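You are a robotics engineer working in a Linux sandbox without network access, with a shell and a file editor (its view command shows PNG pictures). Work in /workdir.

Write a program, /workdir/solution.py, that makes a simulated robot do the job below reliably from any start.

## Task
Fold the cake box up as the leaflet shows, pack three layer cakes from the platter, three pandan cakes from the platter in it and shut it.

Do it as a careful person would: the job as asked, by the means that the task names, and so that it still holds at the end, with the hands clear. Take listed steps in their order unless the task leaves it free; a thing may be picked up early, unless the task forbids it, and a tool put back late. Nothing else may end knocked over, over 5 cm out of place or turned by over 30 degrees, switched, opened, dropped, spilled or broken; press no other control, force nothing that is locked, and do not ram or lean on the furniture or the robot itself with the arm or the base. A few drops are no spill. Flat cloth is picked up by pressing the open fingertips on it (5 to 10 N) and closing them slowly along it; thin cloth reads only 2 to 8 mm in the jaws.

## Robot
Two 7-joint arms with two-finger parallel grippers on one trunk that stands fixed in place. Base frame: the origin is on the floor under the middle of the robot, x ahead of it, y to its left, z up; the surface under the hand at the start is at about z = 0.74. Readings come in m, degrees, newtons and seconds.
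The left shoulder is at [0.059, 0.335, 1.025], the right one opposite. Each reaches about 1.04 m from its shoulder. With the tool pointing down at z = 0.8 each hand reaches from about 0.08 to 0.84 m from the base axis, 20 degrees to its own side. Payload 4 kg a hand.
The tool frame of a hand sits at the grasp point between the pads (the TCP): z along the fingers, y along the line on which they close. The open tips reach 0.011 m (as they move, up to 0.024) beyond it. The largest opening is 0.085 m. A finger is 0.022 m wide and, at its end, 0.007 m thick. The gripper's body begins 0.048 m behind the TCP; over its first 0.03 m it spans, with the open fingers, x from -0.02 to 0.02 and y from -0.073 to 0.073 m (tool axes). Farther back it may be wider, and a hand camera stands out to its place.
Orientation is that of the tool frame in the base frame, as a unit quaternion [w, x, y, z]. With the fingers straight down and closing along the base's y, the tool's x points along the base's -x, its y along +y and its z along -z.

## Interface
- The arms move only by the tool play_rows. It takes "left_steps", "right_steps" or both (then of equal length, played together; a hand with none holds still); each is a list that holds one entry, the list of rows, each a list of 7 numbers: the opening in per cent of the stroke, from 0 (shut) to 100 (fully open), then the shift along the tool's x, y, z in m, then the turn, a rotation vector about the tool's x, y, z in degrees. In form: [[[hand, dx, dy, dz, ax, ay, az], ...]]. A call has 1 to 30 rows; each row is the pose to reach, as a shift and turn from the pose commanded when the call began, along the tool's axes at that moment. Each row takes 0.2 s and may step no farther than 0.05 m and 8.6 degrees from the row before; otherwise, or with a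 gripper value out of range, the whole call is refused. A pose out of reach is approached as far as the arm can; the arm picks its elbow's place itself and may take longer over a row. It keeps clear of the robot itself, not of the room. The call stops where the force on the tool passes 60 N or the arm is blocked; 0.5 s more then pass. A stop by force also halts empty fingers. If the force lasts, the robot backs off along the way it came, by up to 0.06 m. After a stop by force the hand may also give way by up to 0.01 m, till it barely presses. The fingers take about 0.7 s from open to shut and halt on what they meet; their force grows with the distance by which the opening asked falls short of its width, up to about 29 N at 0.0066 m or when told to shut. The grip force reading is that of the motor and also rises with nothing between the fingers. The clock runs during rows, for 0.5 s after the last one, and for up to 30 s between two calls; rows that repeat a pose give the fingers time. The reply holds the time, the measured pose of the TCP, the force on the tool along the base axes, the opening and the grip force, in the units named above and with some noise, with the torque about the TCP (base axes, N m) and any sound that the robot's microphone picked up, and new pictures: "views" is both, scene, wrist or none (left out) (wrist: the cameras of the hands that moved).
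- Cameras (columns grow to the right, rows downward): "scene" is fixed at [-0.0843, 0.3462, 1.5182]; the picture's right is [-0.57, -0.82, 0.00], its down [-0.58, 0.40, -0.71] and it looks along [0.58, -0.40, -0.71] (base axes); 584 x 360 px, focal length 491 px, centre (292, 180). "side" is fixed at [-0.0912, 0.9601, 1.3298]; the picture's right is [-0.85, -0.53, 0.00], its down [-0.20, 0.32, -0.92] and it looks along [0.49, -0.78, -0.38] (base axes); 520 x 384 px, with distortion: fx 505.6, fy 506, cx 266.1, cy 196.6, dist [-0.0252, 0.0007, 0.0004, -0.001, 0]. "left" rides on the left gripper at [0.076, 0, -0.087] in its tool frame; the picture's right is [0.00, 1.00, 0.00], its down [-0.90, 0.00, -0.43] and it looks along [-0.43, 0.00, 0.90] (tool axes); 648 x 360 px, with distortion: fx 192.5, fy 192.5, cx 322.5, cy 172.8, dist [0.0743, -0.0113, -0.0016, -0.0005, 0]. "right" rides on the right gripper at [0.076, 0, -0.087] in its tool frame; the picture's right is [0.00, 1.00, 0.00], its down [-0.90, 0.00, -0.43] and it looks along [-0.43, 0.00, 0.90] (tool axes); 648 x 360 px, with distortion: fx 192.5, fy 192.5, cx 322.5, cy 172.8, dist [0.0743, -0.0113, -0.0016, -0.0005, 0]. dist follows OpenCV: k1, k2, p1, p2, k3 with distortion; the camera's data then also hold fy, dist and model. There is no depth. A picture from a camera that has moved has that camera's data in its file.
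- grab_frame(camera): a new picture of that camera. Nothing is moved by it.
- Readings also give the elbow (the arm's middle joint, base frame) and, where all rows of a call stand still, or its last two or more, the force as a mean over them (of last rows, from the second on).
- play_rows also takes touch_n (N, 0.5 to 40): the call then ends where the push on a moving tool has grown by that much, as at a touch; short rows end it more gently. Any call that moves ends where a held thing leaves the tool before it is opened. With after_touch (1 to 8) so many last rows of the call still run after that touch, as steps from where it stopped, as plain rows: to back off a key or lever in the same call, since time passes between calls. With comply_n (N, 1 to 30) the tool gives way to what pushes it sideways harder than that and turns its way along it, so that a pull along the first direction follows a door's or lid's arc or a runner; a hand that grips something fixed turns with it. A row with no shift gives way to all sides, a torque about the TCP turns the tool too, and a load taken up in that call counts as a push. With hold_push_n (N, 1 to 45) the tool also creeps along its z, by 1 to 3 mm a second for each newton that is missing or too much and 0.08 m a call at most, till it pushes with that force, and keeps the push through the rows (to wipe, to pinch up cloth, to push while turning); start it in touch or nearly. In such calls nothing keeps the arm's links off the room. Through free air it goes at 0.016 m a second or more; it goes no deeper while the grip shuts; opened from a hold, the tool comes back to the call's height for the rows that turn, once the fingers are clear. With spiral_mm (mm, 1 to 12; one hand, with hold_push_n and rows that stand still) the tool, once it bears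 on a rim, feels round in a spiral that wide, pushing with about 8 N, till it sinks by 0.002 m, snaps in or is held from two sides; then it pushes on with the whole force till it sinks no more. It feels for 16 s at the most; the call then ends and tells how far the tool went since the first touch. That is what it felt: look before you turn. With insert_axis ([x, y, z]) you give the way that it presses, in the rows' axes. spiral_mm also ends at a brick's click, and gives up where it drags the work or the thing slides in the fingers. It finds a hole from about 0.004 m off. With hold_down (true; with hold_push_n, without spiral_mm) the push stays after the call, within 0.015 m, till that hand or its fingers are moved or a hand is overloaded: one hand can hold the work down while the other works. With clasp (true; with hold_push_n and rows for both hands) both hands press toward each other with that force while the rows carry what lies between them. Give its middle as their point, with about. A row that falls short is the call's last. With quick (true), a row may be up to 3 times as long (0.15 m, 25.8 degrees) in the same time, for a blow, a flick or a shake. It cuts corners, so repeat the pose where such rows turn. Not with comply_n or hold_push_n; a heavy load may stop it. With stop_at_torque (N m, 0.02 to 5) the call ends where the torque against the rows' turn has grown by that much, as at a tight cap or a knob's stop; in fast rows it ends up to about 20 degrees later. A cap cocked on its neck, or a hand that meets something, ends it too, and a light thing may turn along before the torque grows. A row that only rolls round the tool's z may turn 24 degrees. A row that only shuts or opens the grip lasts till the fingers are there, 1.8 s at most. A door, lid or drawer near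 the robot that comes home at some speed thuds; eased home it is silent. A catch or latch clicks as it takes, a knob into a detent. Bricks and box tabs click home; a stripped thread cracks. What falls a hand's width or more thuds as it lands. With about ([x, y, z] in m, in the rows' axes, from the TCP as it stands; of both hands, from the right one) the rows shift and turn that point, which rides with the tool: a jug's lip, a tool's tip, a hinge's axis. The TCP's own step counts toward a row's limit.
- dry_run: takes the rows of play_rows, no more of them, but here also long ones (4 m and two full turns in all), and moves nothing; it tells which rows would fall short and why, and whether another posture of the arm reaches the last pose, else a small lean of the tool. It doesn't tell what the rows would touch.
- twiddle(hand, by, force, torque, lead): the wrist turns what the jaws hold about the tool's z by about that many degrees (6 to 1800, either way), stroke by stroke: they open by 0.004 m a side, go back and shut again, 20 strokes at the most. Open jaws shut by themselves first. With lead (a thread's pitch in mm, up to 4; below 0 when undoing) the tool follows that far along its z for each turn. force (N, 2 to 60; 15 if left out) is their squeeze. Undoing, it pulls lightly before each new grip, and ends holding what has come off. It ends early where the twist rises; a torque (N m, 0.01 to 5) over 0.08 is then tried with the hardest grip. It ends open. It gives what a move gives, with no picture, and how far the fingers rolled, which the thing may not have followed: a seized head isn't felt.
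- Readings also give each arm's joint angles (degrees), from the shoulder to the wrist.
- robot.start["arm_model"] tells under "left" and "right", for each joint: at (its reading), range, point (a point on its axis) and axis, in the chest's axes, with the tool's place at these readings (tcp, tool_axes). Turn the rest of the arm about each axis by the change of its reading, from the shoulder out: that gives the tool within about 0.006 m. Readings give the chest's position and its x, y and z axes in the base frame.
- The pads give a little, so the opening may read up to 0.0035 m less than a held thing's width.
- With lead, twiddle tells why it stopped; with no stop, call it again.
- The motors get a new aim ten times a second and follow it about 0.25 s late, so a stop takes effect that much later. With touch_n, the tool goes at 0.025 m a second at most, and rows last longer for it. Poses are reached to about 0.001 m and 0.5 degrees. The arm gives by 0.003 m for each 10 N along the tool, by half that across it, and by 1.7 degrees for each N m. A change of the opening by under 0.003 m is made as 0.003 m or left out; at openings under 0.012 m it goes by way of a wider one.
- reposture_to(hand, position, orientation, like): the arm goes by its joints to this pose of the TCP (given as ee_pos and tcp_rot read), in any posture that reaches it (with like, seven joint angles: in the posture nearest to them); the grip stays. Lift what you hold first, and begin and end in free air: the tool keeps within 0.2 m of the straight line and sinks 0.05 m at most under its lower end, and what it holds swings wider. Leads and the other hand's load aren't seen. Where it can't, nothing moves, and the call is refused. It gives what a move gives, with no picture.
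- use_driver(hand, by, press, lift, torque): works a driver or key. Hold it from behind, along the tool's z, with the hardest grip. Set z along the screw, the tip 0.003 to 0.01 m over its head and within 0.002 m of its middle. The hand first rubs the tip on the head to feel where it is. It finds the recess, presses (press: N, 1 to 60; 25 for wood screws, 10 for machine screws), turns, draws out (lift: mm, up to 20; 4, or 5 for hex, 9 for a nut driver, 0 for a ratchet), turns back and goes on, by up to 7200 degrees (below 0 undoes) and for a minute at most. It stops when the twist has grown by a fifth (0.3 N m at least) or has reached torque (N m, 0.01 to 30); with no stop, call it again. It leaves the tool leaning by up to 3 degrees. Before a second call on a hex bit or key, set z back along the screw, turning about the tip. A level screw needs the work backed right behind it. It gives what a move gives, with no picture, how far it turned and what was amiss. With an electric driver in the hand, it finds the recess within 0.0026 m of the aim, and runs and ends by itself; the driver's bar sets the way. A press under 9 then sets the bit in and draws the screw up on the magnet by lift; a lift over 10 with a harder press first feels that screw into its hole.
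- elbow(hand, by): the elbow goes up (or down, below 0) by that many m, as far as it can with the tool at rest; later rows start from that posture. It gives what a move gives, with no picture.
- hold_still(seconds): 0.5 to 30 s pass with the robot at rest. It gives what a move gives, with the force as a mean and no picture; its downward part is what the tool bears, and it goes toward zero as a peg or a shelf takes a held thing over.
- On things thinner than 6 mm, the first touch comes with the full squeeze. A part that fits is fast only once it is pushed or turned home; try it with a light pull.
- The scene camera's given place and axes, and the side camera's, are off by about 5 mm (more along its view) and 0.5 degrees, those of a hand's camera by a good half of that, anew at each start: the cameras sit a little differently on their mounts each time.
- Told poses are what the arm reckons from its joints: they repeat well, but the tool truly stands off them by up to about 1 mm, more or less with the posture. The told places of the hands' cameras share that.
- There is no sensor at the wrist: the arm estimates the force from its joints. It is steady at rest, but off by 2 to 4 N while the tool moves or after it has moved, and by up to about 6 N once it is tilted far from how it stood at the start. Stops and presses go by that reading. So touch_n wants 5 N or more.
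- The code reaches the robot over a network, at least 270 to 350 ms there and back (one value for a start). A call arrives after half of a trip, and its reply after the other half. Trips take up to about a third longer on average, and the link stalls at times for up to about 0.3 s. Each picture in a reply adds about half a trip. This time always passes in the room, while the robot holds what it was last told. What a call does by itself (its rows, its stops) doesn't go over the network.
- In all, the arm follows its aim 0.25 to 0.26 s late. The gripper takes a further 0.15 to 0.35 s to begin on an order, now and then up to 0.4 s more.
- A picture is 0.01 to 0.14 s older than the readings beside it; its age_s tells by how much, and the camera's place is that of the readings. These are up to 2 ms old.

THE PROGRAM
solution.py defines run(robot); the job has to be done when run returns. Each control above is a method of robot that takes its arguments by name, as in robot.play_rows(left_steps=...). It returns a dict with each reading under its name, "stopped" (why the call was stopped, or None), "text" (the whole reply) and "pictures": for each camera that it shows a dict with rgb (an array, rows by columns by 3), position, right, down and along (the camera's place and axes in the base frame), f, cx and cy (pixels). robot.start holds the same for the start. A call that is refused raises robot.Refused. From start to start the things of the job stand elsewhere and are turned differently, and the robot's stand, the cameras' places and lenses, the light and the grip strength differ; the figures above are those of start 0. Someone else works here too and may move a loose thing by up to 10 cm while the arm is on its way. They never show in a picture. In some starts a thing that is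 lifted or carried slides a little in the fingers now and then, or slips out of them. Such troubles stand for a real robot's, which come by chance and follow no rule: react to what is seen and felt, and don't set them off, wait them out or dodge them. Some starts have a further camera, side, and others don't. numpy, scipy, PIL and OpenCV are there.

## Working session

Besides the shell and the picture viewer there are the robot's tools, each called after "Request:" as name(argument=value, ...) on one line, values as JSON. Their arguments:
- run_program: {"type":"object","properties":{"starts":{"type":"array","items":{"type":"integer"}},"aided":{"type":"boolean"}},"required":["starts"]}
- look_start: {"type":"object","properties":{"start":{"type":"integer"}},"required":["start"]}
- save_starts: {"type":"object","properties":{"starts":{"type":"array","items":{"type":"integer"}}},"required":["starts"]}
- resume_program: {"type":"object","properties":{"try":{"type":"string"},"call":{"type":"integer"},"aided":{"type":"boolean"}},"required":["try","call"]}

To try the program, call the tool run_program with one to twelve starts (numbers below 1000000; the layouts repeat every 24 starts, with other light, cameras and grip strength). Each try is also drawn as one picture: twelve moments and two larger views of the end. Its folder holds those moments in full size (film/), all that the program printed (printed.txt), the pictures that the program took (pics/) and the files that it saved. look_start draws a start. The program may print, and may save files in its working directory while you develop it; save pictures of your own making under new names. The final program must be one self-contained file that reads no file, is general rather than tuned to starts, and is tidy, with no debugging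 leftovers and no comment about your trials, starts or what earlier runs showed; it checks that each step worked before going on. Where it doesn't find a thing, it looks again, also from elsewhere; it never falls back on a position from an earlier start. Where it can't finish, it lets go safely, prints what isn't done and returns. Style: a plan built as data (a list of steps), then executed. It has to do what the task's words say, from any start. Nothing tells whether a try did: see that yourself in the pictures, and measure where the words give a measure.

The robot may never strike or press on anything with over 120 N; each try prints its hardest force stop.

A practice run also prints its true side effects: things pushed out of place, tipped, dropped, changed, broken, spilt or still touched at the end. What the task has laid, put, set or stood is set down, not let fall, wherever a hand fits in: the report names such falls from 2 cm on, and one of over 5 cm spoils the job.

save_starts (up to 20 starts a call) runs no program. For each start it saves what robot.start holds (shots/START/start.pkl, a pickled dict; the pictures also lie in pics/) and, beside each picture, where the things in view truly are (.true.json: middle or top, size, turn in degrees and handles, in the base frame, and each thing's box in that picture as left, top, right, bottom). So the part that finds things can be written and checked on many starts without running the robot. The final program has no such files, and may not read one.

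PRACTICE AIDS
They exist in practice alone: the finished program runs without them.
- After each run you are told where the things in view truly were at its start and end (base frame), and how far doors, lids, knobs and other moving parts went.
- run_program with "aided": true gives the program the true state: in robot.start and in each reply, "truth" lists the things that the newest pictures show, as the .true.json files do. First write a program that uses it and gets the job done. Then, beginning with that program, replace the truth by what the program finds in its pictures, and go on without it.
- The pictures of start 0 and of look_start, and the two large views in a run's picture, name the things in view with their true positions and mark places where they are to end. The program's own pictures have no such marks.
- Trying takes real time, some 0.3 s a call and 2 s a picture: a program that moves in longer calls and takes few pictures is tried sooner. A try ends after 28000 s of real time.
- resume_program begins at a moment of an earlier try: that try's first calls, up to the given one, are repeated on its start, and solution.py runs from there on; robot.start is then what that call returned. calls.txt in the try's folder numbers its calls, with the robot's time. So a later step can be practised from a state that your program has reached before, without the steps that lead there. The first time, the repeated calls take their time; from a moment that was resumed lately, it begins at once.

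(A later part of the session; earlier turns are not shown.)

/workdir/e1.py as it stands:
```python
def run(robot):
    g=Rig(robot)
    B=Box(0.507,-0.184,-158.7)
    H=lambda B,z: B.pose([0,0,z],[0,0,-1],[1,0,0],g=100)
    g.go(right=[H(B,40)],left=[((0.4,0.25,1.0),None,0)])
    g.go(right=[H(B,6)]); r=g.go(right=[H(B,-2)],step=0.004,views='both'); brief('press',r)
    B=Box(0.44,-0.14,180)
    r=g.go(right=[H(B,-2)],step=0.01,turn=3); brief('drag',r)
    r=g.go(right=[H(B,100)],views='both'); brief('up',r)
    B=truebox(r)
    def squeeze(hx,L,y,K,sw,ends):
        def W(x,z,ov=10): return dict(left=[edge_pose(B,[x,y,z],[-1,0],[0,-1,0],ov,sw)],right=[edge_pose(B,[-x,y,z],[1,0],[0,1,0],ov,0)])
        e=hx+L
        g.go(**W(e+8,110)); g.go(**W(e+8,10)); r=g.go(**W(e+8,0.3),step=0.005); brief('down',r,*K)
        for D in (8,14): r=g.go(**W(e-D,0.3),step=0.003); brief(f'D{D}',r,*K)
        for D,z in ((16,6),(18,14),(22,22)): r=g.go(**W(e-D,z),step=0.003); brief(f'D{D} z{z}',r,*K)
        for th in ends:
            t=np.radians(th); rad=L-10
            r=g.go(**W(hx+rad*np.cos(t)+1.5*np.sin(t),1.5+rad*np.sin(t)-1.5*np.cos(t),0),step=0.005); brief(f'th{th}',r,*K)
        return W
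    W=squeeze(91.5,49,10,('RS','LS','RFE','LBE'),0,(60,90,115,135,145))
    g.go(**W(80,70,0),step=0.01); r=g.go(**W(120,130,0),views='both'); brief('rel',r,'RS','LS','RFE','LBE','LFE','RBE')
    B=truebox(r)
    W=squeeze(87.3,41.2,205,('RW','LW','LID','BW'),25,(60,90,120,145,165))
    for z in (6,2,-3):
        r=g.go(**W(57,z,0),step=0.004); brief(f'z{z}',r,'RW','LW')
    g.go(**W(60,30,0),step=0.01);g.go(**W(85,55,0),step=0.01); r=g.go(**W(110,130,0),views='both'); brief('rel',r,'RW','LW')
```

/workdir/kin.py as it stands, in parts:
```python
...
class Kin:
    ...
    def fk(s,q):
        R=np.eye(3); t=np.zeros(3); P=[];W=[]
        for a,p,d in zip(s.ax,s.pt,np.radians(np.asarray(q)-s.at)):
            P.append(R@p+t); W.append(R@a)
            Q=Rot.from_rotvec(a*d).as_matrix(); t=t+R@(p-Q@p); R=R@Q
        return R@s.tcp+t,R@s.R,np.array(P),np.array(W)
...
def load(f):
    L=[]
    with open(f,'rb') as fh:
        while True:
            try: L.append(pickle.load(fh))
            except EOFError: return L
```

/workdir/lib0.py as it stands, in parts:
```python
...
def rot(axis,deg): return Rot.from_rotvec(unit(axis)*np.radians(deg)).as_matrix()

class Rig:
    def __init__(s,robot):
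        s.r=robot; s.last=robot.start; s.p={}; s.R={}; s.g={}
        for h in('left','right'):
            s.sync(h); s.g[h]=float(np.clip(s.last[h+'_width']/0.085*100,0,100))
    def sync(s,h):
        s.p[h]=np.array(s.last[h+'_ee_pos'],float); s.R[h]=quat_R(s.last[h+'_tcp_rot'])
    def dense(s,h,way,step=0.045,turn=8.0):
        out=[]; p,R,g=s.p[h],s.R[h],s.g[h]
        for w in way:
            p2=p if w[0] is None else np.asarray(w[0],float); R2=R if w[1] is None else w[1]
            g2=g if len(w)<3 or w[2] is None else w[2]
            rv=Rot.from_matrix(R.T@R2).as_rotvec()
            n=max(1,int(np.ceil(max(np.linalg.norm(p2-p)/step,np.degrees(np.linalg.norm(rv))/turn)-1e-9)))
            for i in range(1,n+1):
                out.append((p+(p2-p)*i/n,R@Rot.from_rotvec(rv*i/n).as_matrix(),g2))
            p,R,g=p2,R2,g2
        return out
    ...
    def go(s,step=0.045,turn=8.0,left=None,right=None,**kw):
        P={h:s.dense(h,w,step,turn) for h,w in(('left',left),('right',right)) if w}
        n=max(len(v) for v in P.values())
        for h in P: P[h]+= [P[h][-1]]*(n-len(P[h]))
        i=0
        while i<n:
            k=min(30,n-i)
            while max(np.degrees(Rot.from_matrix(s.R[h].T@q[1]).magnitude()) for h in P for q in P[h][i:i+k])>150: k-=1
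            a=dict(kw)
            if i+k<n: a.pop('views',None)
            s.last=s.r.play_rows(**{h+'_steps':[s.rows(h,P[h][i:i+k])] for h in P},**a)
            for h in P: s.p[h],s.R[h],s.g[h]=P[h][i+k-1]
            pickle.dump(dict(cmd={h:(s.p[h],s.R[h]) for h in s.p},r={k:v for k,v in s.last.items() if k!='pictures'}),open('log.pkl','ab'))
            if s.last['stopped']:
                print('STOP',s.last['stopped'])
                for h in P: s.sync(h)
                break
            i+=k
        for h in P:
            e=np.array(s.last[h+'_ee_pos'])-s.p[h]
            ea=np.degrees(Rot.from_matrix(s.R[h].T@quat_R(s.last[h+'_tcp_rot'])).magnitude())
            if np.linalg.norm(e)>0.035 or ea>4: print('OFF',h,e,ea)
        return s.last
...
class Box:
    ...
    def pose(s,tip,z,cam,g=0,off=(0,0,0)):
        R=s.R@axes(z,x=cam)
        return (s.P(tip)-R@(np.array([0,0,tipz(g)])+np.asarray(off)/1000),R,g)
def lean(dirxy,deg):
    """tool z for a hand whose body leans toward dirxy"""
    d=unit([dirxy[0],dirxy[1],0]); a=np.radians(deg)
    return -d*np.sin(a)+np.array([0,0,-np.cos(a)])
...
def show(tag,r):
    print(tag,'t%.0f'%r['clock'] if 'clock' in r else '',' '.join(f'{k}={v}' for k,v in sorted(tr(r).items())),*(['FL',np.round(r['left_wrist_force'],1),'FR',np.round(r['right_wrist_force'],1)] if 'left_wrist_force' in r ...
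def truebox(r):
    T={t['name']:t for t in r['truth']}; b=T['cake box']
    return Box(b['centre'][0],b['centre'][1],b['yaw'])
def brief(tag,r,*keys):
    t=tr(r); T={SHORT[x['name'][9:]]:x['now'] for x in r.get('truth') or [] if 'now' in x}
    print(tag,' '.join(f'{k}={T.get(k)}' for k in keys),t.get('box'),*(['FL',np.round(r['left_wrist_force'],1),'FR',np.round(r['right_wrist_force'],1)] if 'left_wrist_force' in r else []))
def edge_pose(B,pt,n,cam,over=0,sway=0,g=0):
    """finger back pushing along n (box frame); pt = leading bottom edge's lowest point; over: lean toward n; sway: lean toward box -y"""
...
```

Request:
run_program(starts=[0], aided=true)

```text
start 0: the program ran to its end; ended at 59 s after 40 calls; force stops 0; side effects: none; picture: runs/019_start0/film.png
truly, at the start (base frame, m): cake box middle [0.507, -0.184, 0.741], turned -159.0 degrees; layer cake middle [0.502, 0.212, 0.755], turned -82.0 degrees; cake box inside top [0.507, -0.185, 0.743], turned -159.0 degrees; layer cake middle [0.363, 0.197, 0.755], turned -80.0 degrees; layer cake middle [0.433, 0.204, 0.755], turned -89.0 degrees; pandan cake middle [0.37, 0.127, 0.755], turned -84.0 degrees; pandan cake middle [0.51, 0.142, 0.755], turned 16.0 degrees; pandan cake middle [0.44, 0.135, 0.755], turned -34.0 degrees; platter middle [0.436, 0.171, 0.746], turned -84.0 degrees; cake box front wall middle [0.47, -0.089, 0.741], turned to -0.0 degrees (shut 90.0, open 0.0); cake box right front ear middle [0.362, -0.13, 0.741], turned to -0.0 degrees (shut 90.0, open 0.0); cake box wall top middle [0.46, -0.064, 0.741], turned to -0.0 degrees (shut 90.0, open 0.0); cake box right side middle [0.399, -0.226, 0.741], turned to 0.0 degrees (shut 90.0, open 0.0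); cake box inner wall middle [0.45, -0.038, 0.741], turned to 0.0 degrees (shut 90.0, open 0.0); cake box left front ear middle [0.578, -0.046, 0.741], turned to -0.0 degrees (shut 90.0, open 0.0); cake box back wall middle [0.544, -0.278, 0.741], turned to -0.0 degrees (shut 90.0, open 0.0)
truly, at the end (base frame, m): cake box middle [0.431, -0.148, 0.742], turned -168.0 degrees; layer cake middle [0.502, 0.212, 0.755], turned -82.0 degrees; cake box inside top [0.431, -0.149, 0.743], turned -168.0 degrees; layer cake middle [0.363, 0.197, 0.755], turned -80.0 degrees; layer cake middle [0.433, 0.204, 0.755], turned -89.0 degrees; pandan cake middle [0.37, 0.127, 0.755], turned -84.0 degrees; pandan cake middle [0.51, 0.142, 0.755], turned 16.0 degrees; pandan cake middle [0.44, 0.135, 0.755], turned -34.0 degrees; cake box left back ear middle [0.565, -0.221, 0.742], turned to 0.1 degrees (shut 90.0, open 0.0); cake box back wall middle [0.452, -0.247, 0.741], turned to -0.0 degrees (shut 90.0, open 0.0); cake box left side middle [0.544, -0.123, 0.742], turned to 0.1 degrees (shut 90.0, open 0.0); cake box right back ear middle [0.339, -0.271, 0.742], turned to 0.0 degrees (shut 90.0, open 0.0); cake box left lid wing middle [0.577, -0.32, 0.742], turned to 0.0 degrees (shut 90.0, open 0.0); cake box lid middle [0.473, -0.34, 0.741], turned to 0.0 degrees (shut 90.0, open 0.0); cake box right side middle [0.317, -0.173, 0.742], turned to 0.0 degrees (shut 90.0, open 0.0); cake box right lid wing middle [0.371, -0.366, 0.742], turned to 0.0 degrees (shut 90.0, open 0.0)
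truly, parts that move: cake box front wall turns from 90 (shut) to 0 (open) degrees: -0 at the start, -0 to -0 on the way, 0 at the end; cake box right front ear turns from 90 (shut) to 0 (open) degrees: -0 at the start, -0 to -0 on the way, 0 at the end; cake box wall top turns from 90 (shut) to 0 (open) degrees: -0 at the start, -0 to -0 on the way, -0 at the end; cake box right side turns from 90 (shut) to 0 (open) degrees: 0 at the start, 0 to 0 on the way, 0 at the end; cake box inner wall turns from 90 (shut) to 0 (open) degrees: 0 at the start, 0 to 0 on the way, -0 at the end; cake box left front ear turns from 90 (shut) to 0 (open) degrees: -0 at the start, -0 to -0 on the way, 0 at the end; cake box back wall turns from 90 (shut) to 0 (open) degrees: -0 at the start, -0 to -0 on the way, -0 at the end; cake box left side turns from 90 (shut) to 0 (open) degrees: 0 at the start, 0 to 0.1 on the way, 0.1 at the end
 -0.0059] 20.36667961334828
D18 z14 RW=0.0 LW=0.0 LID=0.0 BW=-0.0 (0.431, -0.148, 0.742, -168.0, 0) FL [ 1.3  1.4 -1.8] FR [-0.3 -0.3 -0.3]
OFF left [-0.0215  0.1245  0.0353] 16.007259624319328
OFF right [-0.0613  0.1136 -0.0123] 20.36667961334828
D22 z22 RW=0.0 LW=0.0 LID=0.0 BW=-0.0 (0.431, -0.148, 0.742, -168.0, 0) FL [-0.2  1.7 -0.8] FR [-0.5 -0.9 -0.1]
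OFF left [-0.0181  0.1251  0.0316] 15.749687058275102
OFF right [-0.0628  0.1145 -0.0167] 23.879684264767505
th60 RW=0.0 LW=0.0 LID=0.0 BW=-0.0 (0.431, -0.148, 0.742, -168.0, 0) FL [ 1.   1.2 -1. ] FR [-1.3 -1.   0.4]
OFF left [-0.0273  0.1226  0.0292] 15.749687058275102
OFF right [-0.0601  0.119  -0.0207] 23.879684264767505
th90 RW=0.0 LW=0.0 LID=0.0 BW=-0.0 (0.431, -0.148, 0.742, -168.0, 0) FL [-0.2  0.7 -0.8] FR [ 0.7 -0.5 -0.1]
STOP stopped in row 2 (left hand): the arm was blocked (arm near the other arm); the commanded pose is now the measured one
th120 RW=0.0 LW=0.0 LID=0.0 BW=-0.0 (0.431, -0.148, 0.742, -168.0, 0) FL [ 0.4  0.9 -1. ] FR [ 0.1  0.5 -0.1]
OFF left [-0.0488  0.1085  0.0375] 14.848769977864155
OFF right [-0.0334  0.1195 -0.0083] 22.797568610745685
th145 RW=0.0 LW=0.0 LID=0.0 BW=-0.0 (0.431, -0.148, 0.742, -168.0, 0) FL [ 2.6  0.5 -0.8] FR [-0.3  0.1 -0.3]
OFF left [-0.0508  0.1104  0.0388] 14.848769977864155
OFF right [-0.03    0.1206 -0.0078] 22.8330367751996
th165 RW=0.0 LW=0.0 LID=-0.0 BW=0.0 (0.431, -0.148, 0.741, -168.0, 0) FL [ 0.5  0.5 -1.7] FR [ 1.2 -1.8  3.4]
OFF left [-0.0508  0.111   0.0395] 14.649032093888543
OFF right [-0.0296  0.1208 -0.0031] 23.076319165078754
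z6 RW=0.0 LW=0.0 (0.431, -0.148, 0.741, -168.0, 0) FL [ 0.   0.6 -1. ] FR [-0.9 -2.6 12.6]
OFF left [-0.0518  0.1118  0.0407] 14.569699139832148
OFF right [-0.0296  0.1209  0.0007] 22.854960958841207
z2 RW=0.0 LW=0.0 (0.431, -0.148, 0.741, -168.0, 0) FL [-0.2  0.9 -0.8] FR [-3.7 -1.9 20.7]
OFF left [-0.0518  0.1118  0.0441] 14.323414817362467
OFF right [-0.0293  0.121   0.0055] 22.85269235402689
z-3 RW=0.0 LW=0.0 (0.431, -0.148, 0.741, -168.0, 0) FL [-1.   0.6  0.2] FR [-8.5 -2.8 34.4]
STOP stopped in row 4 (left hand): the arm was blocked (arm near the other arm); the commanded pose is now the measured one
OFF left [-0.0214  0.1076  0.0008] 14.051945805562033
OFF right [-0.0579  0.1138 -0.0465] 22.693265767991264
OFF left [-0.0058  0.1019 -0.0372] 14.123039982517442
OFF right [-0.0817  0.1089 -0.1165] 22.754641427946318
rel RW=0.0 LW=0.0 (0.431, -0.148, 0.742, -168.0, 0) FL [ 2.   2.  -2.1] FR [ 0.2  0.2 -0.5]
```

```bash
cd /workdir; head -30 runs/019_start0/printed.txt; python3 - <<'EOF'
from kin import *
np.set_printoptions(precision=3,suppress=True,linewidth=200)
st=pickle.load(open('shots/0/start.pkl','rb'))
L=load('runs/019_start0/log.pkl')
for l in L[4:14]:
    r=l['r']; print(r['left_joint angles'],r['right_joint angles'],r['left_elbow'],r['right_elbow'])
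print(L[8]['r']['text'])
EOF
```

```text
press  (0.507, -0.184, 0.741, -159.0, 0) FL [ 1.8  1.2 -0.3] FR [-1.3  0.4  9.3]
drag  (0.446, -0.149, 0.741, -168.0, 0) FL [ 1.8  1.1 -0.3] FR [ 4.2 -2.   9.6]
up  (0.445, -0.149, 0.742, -168.0, 0) FL [1.5 0.8 0. ] FR [ 0.4 -0.6 -0.8]
OFF left [0.0089 0.0407 0.011 ] 7.136388545189511
OFF right [-0.0418 -0.0038 -0.0065] 27.49479058895805
OFF left [0.0098 0.0414 0.0111] 7.136388545189495
OFF right [-0.0453  0.0005 -0.0066] 27.49479058895806
OFF left [0.0099 0.0417 0.0112] 7.136388545189493
OFF right [-0.045   0.0007  0.0017] 27.467554676731936
down RS=0.0 LS=-0.0 RFE=0.0 LBE=0.0 (0.445, -0.148, 0.742, -168.0, 0) FL [ 1.4  0.8 -0.4] FR [-1.8 -2.4 15.4]
OFF left [0.0098 0.0435 0.0116] 7.295281960920485
OFF right [-0.0419  0.0077  0.0015] 27.594333817738686
D8 RS=0.0 LS=-0.0 RFE=0.0 LBE=0.0 (0.434, -0.145, 0.741, -168.0, 0) FL [-1.3  0.9 -0.3] FR [ 4.4 -1.9 11.9]
OFF left [0.0098 0.0443 0.0122] 7.308531073275156
OFF right [-0.0418  0.0108  0.0015] 27.598532486284466
D14 RS=0.0 LS=-0.0 RFE=0.0 LBE=0.0 (0.428, -0.144, 0.741, -167.0, 0) FL [-1.8  2.  -1.7] FR [ 4.  -1.4 10.8]
STOP stopped in row 3 (left hand): the arm was blocked (arm near the other arm); the commanded pose is now the measured one
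D16 z6 RS=0.0 LS=-0.0 RFE=0.0 LBE=0.0 (0.425, -0.144, 0.742, -167.0, 0) FL [-0.4  2.3 -2.1] FR [-0.1  0.2  0.5]
OFF left [0.0046 0.0294 0.0011] 5.06090816875331
OFF right [-0.0313  0.008  -0.0092] 21.565462022285594
D18 z14 RS=0.0 LS=-0.0 RFE=0.0 LBE=0.0 (0.426, -0.144, 0.742, -167.0, 0) FL [ 2.2  1.7 -0.9] FR [-0.3 -0.5 -0.2]
OFF left [0.0048 0.0295 0.0011] 5.067071935963118
OFF right [-0.0306  0.01   -0.0094] 21.5553269559796
D22 z22 RS=0.0 LS=-0.0 RFE=0.0 LBE=0.0 (0.426, -0.144, 0.742, -167.0, 0) FL [ 0.1  0.7 -2.2] FR [-0.1 -1.2  0.1]
OFF left [ 0.0038  0.029  -0.007 ] 7.692781805016182
OFF right [-0.0294  0.0098 -0.0205] 23.12045374195942
th60 RS=0.0 LS=-0.0 RFE=0.0 LBE=0.0 (0.426, -0.144, 0.742, -167.0, 0) FL [ 0.9  1.2 -0.7] FR [-0.1 -0.8 -0.3]
STOP stopped in row 4 (left hand): the arm was blocked (arm near the other arm); the commanded pose is now the measured one
th90 RS=0.0 LS=-0.0 RFE=0.0 LBE=0.0 (0.426, -0.144, 0.742, -167.0, 0) FL [ 1.9  0.9 -0.8] FR [-0.1  0.3 -1.1]
OFF left [-0.0218  0.0212 -0.0075] 6.831499319832128
[-8.7, 10.5, -25.7, 105.1, 5.1, 65.8, 161.3] [5.7, 33.7, -30.3, 106.2, 22.9, 46.1, 132.3] [0.1318, 0.347, 1.4391] [0.29, -0.3131, 1.377]
[33.8, 50.4, -48.1, 76.1, 27.9, 68.8, 170.1] [-10.7, 85.6, -109.9, 90.7, 93.2, 108.5, 175.7] [0.331, 0.158, 1.2969] [0.469, -0.422, 1.0629]
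[33.4, 59.2, -47.4, 81.3, 36.3, 58.3, 165.8] [-12.8, 89.8, -96.7, 95.2, 96.9, 95.7, 173.0] [0.364, 0.1392, 1.244] [0.4671, -0.436, 1.0329]
[33.6, 60.0, -46.9, 81.6, 36.9, 57.2, 165.5] [-12.7, 89.7, -96.2, 95.3, 97.1, 95.3, 172.7] [0.366, 0.1361, 1.239] [0.468, -0.435, 1.0328]
[32.1, 60.4, -47.1, 80.6, 36.9, 58.1, 167.4] [-12.2, 89.8, -96.4, 97.8, 97.5, 96.1, 169.6] [0.372, 0.143, 1.2371] [0.4689, -0.431, 1.0321]
[23.7, 76.2, -77.1, 79.9, 65.4, 76.3, 152.0] [-12.0, 89.7, -96.3, 98.6, 97.3, 96.1, 168.6] [0.437, 0.176, 1.1311] [0.469, -0.4299, 1.033]
[23.5, 75.9, -77.1, 79.8, 65.1, 76.5, 152.2] [-12.0, 89.5, -96.2, 98.9, 96.7, 96.1, 168.3] [0.437, 0.1768, 1.1328] [0.469, -0.43, 1.0348]
[25.4, 76.6, -77.3, 76.9, 64.9, 77.3, 155.2] [-13.3, 81.1, -86.3, 98.2, 90.4, 84.4, 175.4] [0.433, 0.1639, 1.1282] [0.461, -0.436, 1.0959]
[25.2, 76.0, -77.6, 76.3, 64.3, 78.0, 155.8] [-13.2, 80.2, -86.8, 98.5, 89.5, 84.8, 175.0] [0.432, 0.1661, 1.1329] [0.4598, -0.4351, 1.103]
[26.6, 74.3, -76.4, 77.2, 65.7, 78.4, 153.9] [-13.5, 80.7, -87.6, 98.3, 89.4, 85.4, 175.3] [0.4251, 0.158, 1.1451] [0.4601, -0.438, 1.0989]
clock: 17.8
left_ee_pos: [0.3247, -0.1434, 0.7771]
left_tcp_rot: [-0.052, 0.577, 0.813, -0.061]
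left_wrist_force: [-1.3, 0.9, -0.3]
left_ft_torque: [-0.3, -0.27, 0.16]
left_width: 0.0
left_gripper_force: 22.0
left_joint angles: [32.1, 60.4, -47.1, 80.6, 36.9, 58.1, 167.4]
left_elbow: [0.372, 0.143, 1.2371]
right_ee_pos: [0.5374, -0.123, 0.767]
right_tcp_rot: [0.056, -0.603, 0.795, -0.048]
right_wrist_force: [4.4, -1.9, 11.9]
right_ft_torque: [0.05, 0.01, 0.0]
right_width: 0.0
right_gripper_force: 18.9
right_joint angles: [-12.2, 89.8, -96.4, 97.8, 97.5, 96.1, 169.6]
right_elbow: [0.4689, -0.431, 1.0321]
left joints allow a turn about the tool's z of: [20.0, -360.0]
right joints allow a turn about the tool's z of: [350.0, 0.0]
chest position: [-0.0, 0.0, 1.025]
chest axes: [[1.0, 0.0, 0.0001], [0.0, 1.0, 0.0], [-0.0001, 0.0, 1.0]]
```

View /workdir/runs/019_start0/film.png

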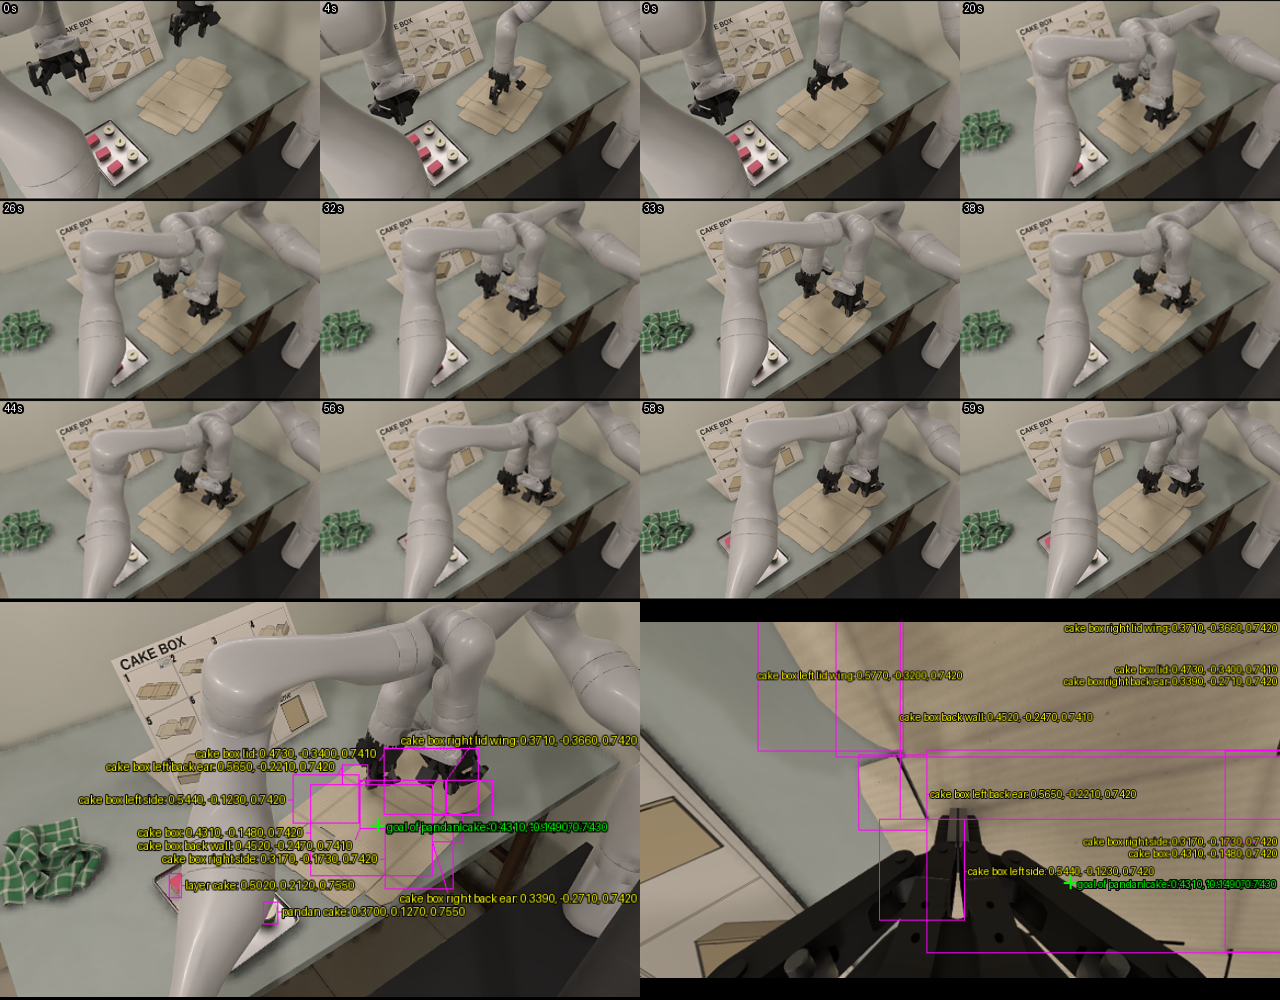

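```bash
cd /workdir; python3 - <<'EOF'
from kin import *
np.set_printoptions(precision=3,suppress=True,linewidth=200)
st=pickle.load(open('shots/0/start.pkl','rb'))
K={h:Kin(st,h) for h in('left','right')}
def pts(h,q):
    p,R,P,W=K[h].fk(q)
    S=[P[1],P[3],P[5],P[6],p]; out=[];lab=[]
    for i,n in enumerate(['upper','fore','wrist','hand']):
        for t in np.linspace(0,1,15): out.append(S[i]+(S[i+1]-S[i])*t); lab.append(f'{n}{t:.1f}')
    return np.array(out),lab
for run in('019','018'):
  L=load(f'runs/{run}_start0/log.pkl')
  for i,l in enumerate(L):
    r=l['r']; a,la=pts('left',r['left_joint angles']); b,lb=pts('right',r['right_joint angles'])
    D=np.linalg.norm(a[:,None]-b[None],axis=2); k=np.unravel_index(D.argmin(),D.shape)
    if i%2==0 or r['stopped']: print(run,i,round(D.min(),3),la[k[0]],lb[k[1]],np.round(np.linalg.norm(np.array(r['left_ee_pos'])-l['cmd']['left'][0]),3),(r['stopped'] or '')[30:80])
EOF
```

```text
019 0 0.448 hand0.9 wrist0.5 0.0 
019 2 0.447 hand0.6 fore1.0 0.0 
019 4 0.391 wrist0.9 fore1.0 0.0 
019 6 0.15 fore1.0 fore0.9 0.044 
019 8 0.118 fore1.0 fore0.9 0.046 
019 10 0.103 fore0.9 fore1.0 0.047 the arm was blocked (arm near the other arm); the 
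019 12 0.102 fore0.9 fore1.0 0.03 
019 14 0.105 fore0.9 fore1.0 0.032 the arm was blocked (arm near the other arm); the 
019 16 0.104 fore0.9 fore1.0 0.037 the arm was blocked (arm near the other arm); the 
019 18 0.108 fore0.9 fore1.0 0.04 
019 20 0.091 wrist0.3 wrist0.0 0.147 
019 21 0.094 wrist0.2 fore1.0 0.148  the arm was blocked; the commanded pose is now th
019 22 0.098 wrist0.2 fore1.0 0.138 the arm was blocked (forearm on the other arm); th
019 23 0.098 wrist0.2 fore1.0 0.089 the arm was blocked (arm near the other arm); the 
019 24 0.097 wrist0.2 fore1.0 0.087 
019 26 0.093 wrist0.2 fore1.0 0.135 
019 28 0.086 wrist0.3 fore1.0 0.131 
019 30 0.089 wrist0.4 fore1.0 0.129 
019 31 0.089 wrist0.4 fore1.0 0.131 the arm was blocked (arm near the other arm); the 
019 32 0.091 wrist0.3 fore1.0 0.125 
019 34 0.086 wrist0.3 fore1.0 0.128 
019 36 0.09 wrist0.3 fore1.0 0.131 
019 37 0.085 wrist0.4 fore1.0 0.122 the arm was blocked (arm near the other arm); the 
019 38 0.084 wrist0.3 fore1.0 0.11 
018 0 0.129 hand1.0 hand1.0 0.001 
018 2 0.121 hand1.0 hand1.0 0.001 
018 4 0.098 hand1.0 hand1.0 0.003 
018 6 0.091 hand1.0 hand1.0 0.001 
018 8 0.087 hand1.0 hand1.0 0.001 
018 10 0.082 hand1.0 hand1.0 0.009 
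018 12 0.078 hand1.0 hand1.0 0.016 
018 14 0.1 hand1.0 hand1.0 0.001 
018 16 0.089 hand1.0 hand1.0 0.007 
018 18 0.087 hand1.0 hand1.0 0.001 
018 20 0.17 hand1.0 hand1.0 0.001 
018 22 0.171 hand1.0 hand1.0 0.001 
```

```bash
cd /workdir; python3 - <<'EOF'
s=open('lib0.py').read()
old=s[s.index("            rv=Rot.from_matrix(R.T@R2).as_rotvec()"):s.index("            p,R,g=p2,R2,g2")]
new='''            a,b=split(h,R),split(h,R2)
            n=max(1,int(np.ceil(max(np.linalg.norm(p2-p)/step,(np.linalg.norm((b-a)[:2])+abs(b-a)[2])/turn)-1e-9)))
            for i in range(1,n+1):
                out.append((p+(p2-p)*i/n,join(a+(b-a)*i/n),g2))
'''
s=s.replace(old,new)
s=s.replace("class Rig:",'''DOWN=np.diag([1.,-1,-1]); MID={'left':-90,'right':60}
def split(h,R):
    z=-R[:,2]; ax=np.cross([0,0,1],z); n=np.linalg.norm(ax)
    sw=ax/n*np.degrees(np.arctan2(n,z[2])) if n>1e-9 else np.zeros(3)
    x=Rot.from_rotvec(-sw,degrees=True).apply(R[:,0]); psi=np.degrees(np.arctan2(x[1],x[0]))
    return np.array([sw[0],sw[1],(psi-MID[h]+180)%360-180+MID[h]])
def join(a): return Rot.from_rotvec([a[0],a[1],0],degrees=True).as_matrix()@rot([0,0,1],a[2])@DOWN
class Rig:''')
s=s.replace("if np.linalg.norm(e)>0.035 or ea>4: print('OFF',h,e,ea)","if np.linalg.norm(e)>0.035 or ea>5: raise SystemExit(f\"OFF {h} {e} {ea} {s.last[h+'_joint angles']}\")")
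s=s.replace("raise SystemExit(","raise Abort(").replace("DOWN=np.diag","class Abort(Exception): pass\nDOWN=np.diag")
s+='''
def run(robot):
    try: main(robot)
    except Abort as e: print('ABORT',e)
'''
open('lib0.py','w').write(s)
s=open('e1.py').read()
s=s.replace('def run(robot)','def main(robot)').replace("[0,-1,0],ov,sw)","[0,1,0],ov,sw)").replace("[0,1,0],ov,0)","[0,-1,0],ov,-15)").replace("('RS','LS','RFE','LBE'),0,","('RS','LS','RFE','LBE'),15,").replace("ov=10","ov=8")
s=s.replace("H(B,-2)","H(B,-6)")
open('e1.py','w').write(s)
EOF
cat lib0.py e1.py > solution.py
```

```text
(no output)
```

Request:
run_program(starts=[0], aided=true)

```text
start 0: the program ran to its end; ended at 66 s after 39 calls; force stops 0; side effects: none; picture: runs/020_start0/film.png
truly, at the start (base frame, m): cake box middle [0.507, -0.184, 0.741], turned -159.0 degrees; layer cake middle [0.502, 0.212, 0.755], turned -82.0 degrees; cake box inside top [0.507, -0.185, 0.743], turned -159.0 degrees; layer cake middle [0.363, 0.197, 0.755], turned -80.0 degrees; layer cake middle [0.433, 0.204, 0.755], turned -89.0 degrees; pandan cake middle [0.37, 0.127, 0.755], turned -84.0 degrees; pandan cake middle [0.51, 0.142, 0.755], turned 16.0 degrees; pandan cake middle [0.44, 0.135, 0.755], turned -34.0 degrees; platter middle [0.436, 0.171, 0.746], turned -84.0 degrees; cake box front wall middle [0.47, -0.089, 0.741], turned to -0.0 degrees (shut 90.0, open 0.0); cake box right front ear middle [0.362, -0.13, 0.741], turned to -0.0 degrees (shut 90.0, open 0.0); cake box wall top middle [0.46, -0.064, 0.741], turned to -0.0 degrees (shut 90.0, open 0.0); cake box right side middle [0.399, -0.226, 0.741], turned to 0.0 degrees (shut 90.0, open 0.0); cake box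 inner wall middle [0.45, -0.038, 0.741], turned to 0.0 degrees (shut 90.0, open 0.0); cake box left front ear middle [0.578, -0.046, 0.741], turned to -0.0 degrees (shut 90.0, open 0.0); cake box back wall middle [0.544, -0.278, 0.741], turned to -0.0 degrees (shut 90.0, open 0.0)
truly, at the end (base frame, m): cake box middle [0.463, -0.146, 0.742], turned -171.0 degrees; layer cake middle [0.502, 0.212, 0.755], turned -82.0 degrees; cake box inside top [0.463, -0.148, 0.743], turned -171.0 degrees; layer cake middle [0.363, 0.197, 0.755], turned -80.0 degrees; layer cake middle [0.433, 0.204, 0.755], turned -89.0 degrees; pandan cake middle [0.37, 0.127, 0.755], turned -84.0 degrees; pandan cake middle [0.51, 0.142, 0.755], turned 16.0 degrees; pandan cake middle [0.44, 0.135, 0.755], turned -34.0 degrees; cake box left lid wing middle [0.599, -0.327, 0.746], turned to 12.4 degrees (shut 90.0, open 0.0); cake box right lid wing middle [0.391, -0.361, 0.742], turned to 0.1 degrees (shut 90.0, open 0.0); cake box right back ear middle [0.365, -0.264, 0.742], turned to 0.1 degrees (shut 90.0, open 0.0); cake box left back ear middle [0.593, -0.227, 0.744], turned to -0.0 degrees (shut 90.0, open 0.0); cake box lid middle [0.495, -0.341, 0.741], turned to 0.0 degrees (shut 90.0, open 0.0); cake box lid flap middle [0.509, -0.431, 0.742], turned to 0.0 degrees (shut 90.0, open 0.0); cake box back wall middle [0.479, -0.246, 0.742], turned to 0.0 degrees (shut 90.0, open 0.0); cake box right side middle [0.348, -0.165, 0.742], turned to 1.1 degrees (shut 90.0, open 0.0)
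truly, parts that move: cake box front wall turns from 90 (shut) to 0 (open) degrees: -0 at the start, -0 to -0 on the way, 0 at the end; cake box right front ear turns from 90 (shut) to 0 (open) degrees: -0 at the start, -0 to -0 on the way, -0 at the end; cake box wall top turns from 90 (shut) to 0 (open) degrees: -0 at the start, -0 to -0 on the way, -0 at the end; cake box right side turns from 90 (shut) to 0 (open) degrees: 0 at the start, 0 to 13.6 on the way, 1.1 at the end; cake box inner wall turns from 90 (shut) to 0 (open) degrees: 0 at the start, 0 to 0 on the way, -0 at the end; cake box left front ear turns from 90 (shut) to 0 (open) degrees: -0 at the start, -0 to -0 on the way, 0 at the end; cake box back wall turns from 90 (shut) to 0 (open) degrees: -0 at the start, -0 to 0.2 on the way, 0 at the end; cake box left side turns from 90 (shut) to 0 (open) degrees: 0 at the start, 0 to 23.6 on the way, 6.2 at the end
4.7  1.5 -0.8]
D18 z14 RS=13.6 LS=23.6 RFE=0.0 LBE=0.0 (0.444, -0.148, 0.741, -169.0, 0) FL [-14.5  -1.3  -3.5] FR [14.3  0.6  1.7]
D22 z22 RS=0.5 LS=6.2 RFE=-0.0 LBE=0.0 (0.463, -0.147, 0.742, -171.0, 0) FL [ 0.3  0.6 -1.8] FR [ 0.  -1.2  0. ]
th60 RS=0.5 LS=6.2 RFE=-0.0 LBE=0.0 (0.463, -0.147, 0.742, -171.0, 0) FL [ 2.6  0.8 -2. ] FR [-0.7 -0.7 -0.7]
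th90 RS=0.5 LS=6.2 RFE=-0.0 LBE=0.0 (0.463, -0.147, 0.742, -171.0, 0) FL [-0.4 -0.2 -2.5] FR [ 1.  -0.6 -1.1]
th115 RS=0.5 LS=6.2 RFE=-0.0 LBE=0.0 (0.463, -0.147, 0.742, -171.0, 0) FL [-1.   0.7 -0.5] FR [ 0.6 -1.2 -0.5]
th135 RS=0.5 LS=6.2 RFE=-0.0 LBE=0.0 (0.463, -0.147, 0.742, -171.0, 0) FL [1.  0.3 0.6] FR [ 0.  -0.6 -1.2]
th145 RS=0.5 LS=6.2 RFE=-0.0 LBE=0.0 (0.463, -0.147, 0.742, -171.0, 0) FL [ 0.5 -0.2  0.5] FR [ 0.  -0.9 -1.2]
rel RS=0.5 LS=6.2 RFE=-0.0 LBE=0.0 LFE=0.0 RBE=0.1 (0.463, -0.147, 0.742, -171.0, 0) FL [ 0.3  0.3 -1. ] FR [-0.6 -1.1 -1. ]
down RW=0.2 LW=0.0 LID=0.0 BW=-0.0 (0.463, -0.147, 0.742, -171.0, 0) FL [-0.9  1.3  0.4] FR [-1.   0.4  0.8]
D8 RW=0.1 LW=0.2 LID=0.0 BW=0.0 (0.461, -0.147, 0.742, -171.0, 0) FL [-5.4 -0.8 -0.9] FR [ 6.8  0.6 -0.3]
D14 RW=0.5 LW=2.1 LID=-0.0 BW=0.0 (0.459, -0.148, 0.742, -171.0, 1) FL [-10.6   0.5   0.4] FR [12.4  1.4  0.3]
D16 z6 RW=3.8 LW=4.8 LID=-0.3 BW=0.0 (0.46, -0.147, 0.744, -171.0, 1) FL [-10.9  -0.7  -2.9] FR [13.2  1.7  0. ]
D18 z14 RW=8.5 LW=9.5 LID=-1.0 BW=0.0 (0.46, -0.148, 0.747, -171.0, 2) FL [-13.4  -0.4  -3.6] FR [14.7  0.9 -0.2]
D22 z22 RW=0.1 LW=12.4 LID=0.0 BW=0.0 (0.463, -0.146, 0.742, -171.0, 0) FL [ 0.3  0.6 -0.9] FR [-0.1  1.1  0. ]
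th60 RW=0.1 LW=12.4 LID=0.0 BW=0.0 (0.463, -0.146, 0.742, -171.0, 0) FL [ 1.6 -0.7 -1.3] FR [ 0.1  0.4 -0.7]
th90 RW=0.1 LW=12.4 LID=0.0 BW=0.0 (0.463, -0.146, 0.742, -171.0, 0) FL [ 0.3  1.1 -1.5] FR [-0.1 -0.6 -0.1]
th120 RW=0.1 LW=12.4 LID=0.0 BW=0.0 (0.463, -0.146, 0.742, -171.0, 0) FL [-0.3  0.3 -0.1] FR [-0.1 -1.   0.4]
th145 RW=0.1 LW=12.4 LID=0.0 BW=0.0 (0.463, -0.146, 0.742, -171.0, 0) FL [ 0.3 -0.1 -1.8] FR [ 0.5 -0.1  0. ]
th165 RW=0.1 LW=12.4 LID=0.0 BW=0.0 (0.463, -0.146, 0.742, -171.0, 0) FL [ 1.1 -1.4 -0.7] FR [-0.1 -0.1 -0.5]
z6 RW=0.1 LW=12.4 (0.463, -0.146, 0.742, -171.0, 0) FL [ 1.3 -0.9  0.2] FR [ 0.4  0.4 -0.2]
z2 RW=0.1 LW=12.4 (0.463, -0.146, 0.742, -171.0, 0) FL [1.2 0.3 2.5] FR [-0.3  0.4  3.1]
z-3 RW=0.1 LW=12.4 (0.463, -0.146, 0.742, -171.0, 0) FL [-0.2  2.9  7.7] FR [-2.6  0.2 10.9]
rel RW=0.1 LW=12.4 (0.463, -0.146, 0.742, -171.0, 0) FL [ 1.4 -0.8  0.6] FR [-0.6  0.2 -0.8]
```

```bash
cd /workdir; head -8 runs/020_start0/printed.txt; python3 - <<'EOF'
from kin import *
from lib0 import quat_R
np.set_printoptions(precision=1,suppress=True,linewidth=200)
L=load('runs/020_start0/log.pkl')
for i in list(range(7,14))+list(range(22,29)):
    l=L[i];r=l['r']; print(i,*[(np.array(r[h+'_ee_pos'])-l['cmd'][h][0])*1000 for h in('left','right')],r['left_width'],r['right_width'],r['left_joint angles'][6],r['right_joint angles'][6])
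EOF
```

```text
press  (0.507, -0.184, 0.741, -159.0, 0) FL [ 1.8  1.1 -0.6] FR [-5.2 -3.3 18.7]
drag  (0.446, -0.148, 0.741, -168.0, 0) FL [ 1.8  1.3 -0.6] FR [ 5.6 -4.2 14.5]
STOP stopped in row 3 (right hand): the held thing left the tool; the commanded pose is now the measured one
up  (0.444, -0.147, 0.742, -168.0, 0) FL [ 1.6  1.1 -0.6] FR [ 0.  -0.9  0.2]
down RS=0.0 LS=0.0 RFE=0.0 LBE=0.0 (0.444, -0.147, 0.742, -168.0, 0) FL [ 1.2  1.2 -1.2] FR [-1.8 -0.6 -0.9]
D8 RS=0.1 LS=0.6 RFE=0.0 LBE=0.0 (0.443, -0.148, 0.742, -168.0, 0) FL [-9.8 -0.3 -1.5] FR [ 8.5  1.2 -1. ]
D14 RS=0.2 LS=3.1 RFE=0.0 LBE=0.0 (0.443, -0.149, 0.742, -169.0, 0) FL [-14.6  -1.7  -0.9] FR [13.5  1.5 -0.8]
D16 z6 RS=4.2 LS=8.2 RFE=0.0 LBE=0.0 (0.442, -0.148, 0.743, -169.0, 1) FL [-15.6  -0.4  -2.7] FR [14.7  1.5 -0.8]
7 [-0.4  0.5 -0.4] [-0.1  0.   0.2] 0.0 0.0 28.8 90.5
8 [-7.1 -0.7 -0.3] [ 5.7 -1.   2.2] 0.0 0.0 30.1 90.7
9 [-12.4  -1.5  -0.3] [10.6 -0.4  3.5] 0.0 0.0 30.6 90.7
10 [-14.6  -1.3  -3.3] [11.  -0.4  4.1] 0.0 0.0 30.6 90.6
11 [-13.9  -1.3  -2.6] [10.5 -0.6  5.2] 0.0 0.0 30.6 90.4
12 [-0.1  0.5 -0.8] [0.4 0.5 0. ] 0.0 0.0 30.6 90.0
13 [-0.6  0.1  0.1] [ 0.   0.6 -0.2] 0.0 0.0 22.7 89.4
22 [-1.   0.4 -0.2] [ 0.4  0.3 -0.2] 0.0 0.0 30.9 109.0
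23 [-7.6 -1.2 -0.8] [4.6 0.6 0.8] 0.0 0.0 31.9 109.7
24 [-13.8  -2.5  -0.8] [8.2 0.6 3.4] 0.0 0.0 32.3 110.2
25 [-16.2  -2.   -3.5] [9.1 0.2 3.5] 0.0 0.0 32.3 110.1
26 [-17.9  -2.9  -3.9] [10.2  0.2  3.7] 0.0 0.0 32.1 109.9
27 [-1.5 -0.1  0.2] [ 0.7  0.5 -0.4] 0.0 0.0 32.0 109.5
28 [-1.3  0.7 -0.7] [ 0.3  0.6 -0.6] 0.0 0.0 24.3 106.7
```

```bash
cd /workdir; cat > e1.py <<'EOF'
def drag(g,B,T):
    H=lambda B,z: dict(left=[B.pose([0,-90,z],lean([0,-1],15),[0,1,0])],right=[B.pose([0,70,z],lean([0,1],15),[0,-1,0])])
    H=lambda B,z: dict(left=[B.pose([0,-90,z],lean([0,-1],15),[-1,0,0])],right=[B.pose([0,70,z],lean([0,1],15),[-1,0,0])])
    g.go(**H(B,120)); g.go(**H(B,10)); r=g.go(**H(B,-1),step=0.004); brief('press',r)
    r=g.go(**H(T,-1),step=0.01,turn=3); brief('drag',r)
    g.go(**H(T,20)); r=g.go(**H(T,120),views='both'); brief('up',r)
    return truebox(r)
def squeeze(g,B,hx,L,y,K,sw,ov,D,ends):
    def W(xl,xr,z,o=ov,dz=(0,0)): return dict(left=[edge_pose(B,[xl,y,z+dz[0]],[-1,0],[0,1,0],o,sw[0])],right=[edge_pose(B,[-xr,y,z+dz[1]],[1,0],[0,-1,0],o,-sw[1])])
    def A(th,k,low=0):
        t=np.radians(th); x=hx+L*np.cos(t); z=L*np.sin(t)-low
        return W(x-k*D[0],x-k*D[1],z,dz=(0,-3*k))
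    def path(L):
        return dict(left=[w['left'][0] for w in L],right=[w['right'][0] for w in L])
    e=hx+L
    g.go(**W(e+10,e+10,110)); g.go(**W(e+10,e+10,10)); r=g.go(**W(e+10,e+10,0),step=0.005); brief('down',r,*K)
    g.go(**A(0,0),step=0.004)
    r=g.go(**A(0,1),step=0.003); brief('D',r,*K)
    for th in (8,16,24): r=g.go(**A(th,1),step=0.002); brief(f'th{th}',r,*K)
    r=g.go(**path([A(20,0.3),A(12,0),W(e+10,e+10,6),W(e+10,e+10,0)]),step=0.004); brief('rel',r,*K)
    r=g.go(**A(0,0.6),step=0.003); brief('D',r,*K)
    for th,k in ((20,0.7),(35,0.6),(50,0.3)): r=g.go(**A(th,k,12),step=0.003); brief(f'th{th}',r,*K)
    for th in ends:
        t=np.radians(th); rad=L-10; x=hx+rad*np.cos(t)+1.5*np.sin(t)
        r=g.go(**W(x,x,1.5+rad*np.sin(t)-1.5*np.cos(t),0),step=0.005); brief(f'th{th}',r,*K)
    return lambda x,z: W(x,x,z,0)
def main(robot):
    g=Rig(robot)
    B=drag(g,Box(0.507,-0.184,-158.7),Box(0.44,-0.14,180))
    W=squeeze(g,B,91.5,49,10,('RS','LS'),(15,15),10,(22,18),(70,90,115,135,145))
    g.go(**W(80,70),step=0.01); r=g.go(**W(120,130),views='both'); brief('rel',r,'RS','LS','RFE','LBE','LFE','RBE')
    B=truebox(r)
    W=squeeze(g,B,87.3,41.2,205,('RW','LW'),(25,15),14,(27,16),(70,90,120,145,165))
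    for z in (6,2,-3):
        r=g.go(**W(57,z),step=0.004); brief(f'z{z}',r,'RW','LW')
    g.go(**W(60,30),step=0.01);g.go(**W(85,55),step=0.01); r=g.go(**W(110,130),views='both'); brief('rel',r,'RW','LW')
EOF
sed -i "s/np.round(r\['left_wrist_force'\],1),'FR',np.round(r\['right_wrist_force'\],1)\] if 'left_wrist_force' in r else \[\]))$/np.round(r['left_wrist_force']).astype(int),'FR',np.round(r['right_wrist_force']).astype(int)] if 'left_wrist_force' in r else []))/" lib0.py
cat lib0.py e1.py > solution.py
```

```text
(no output)
```

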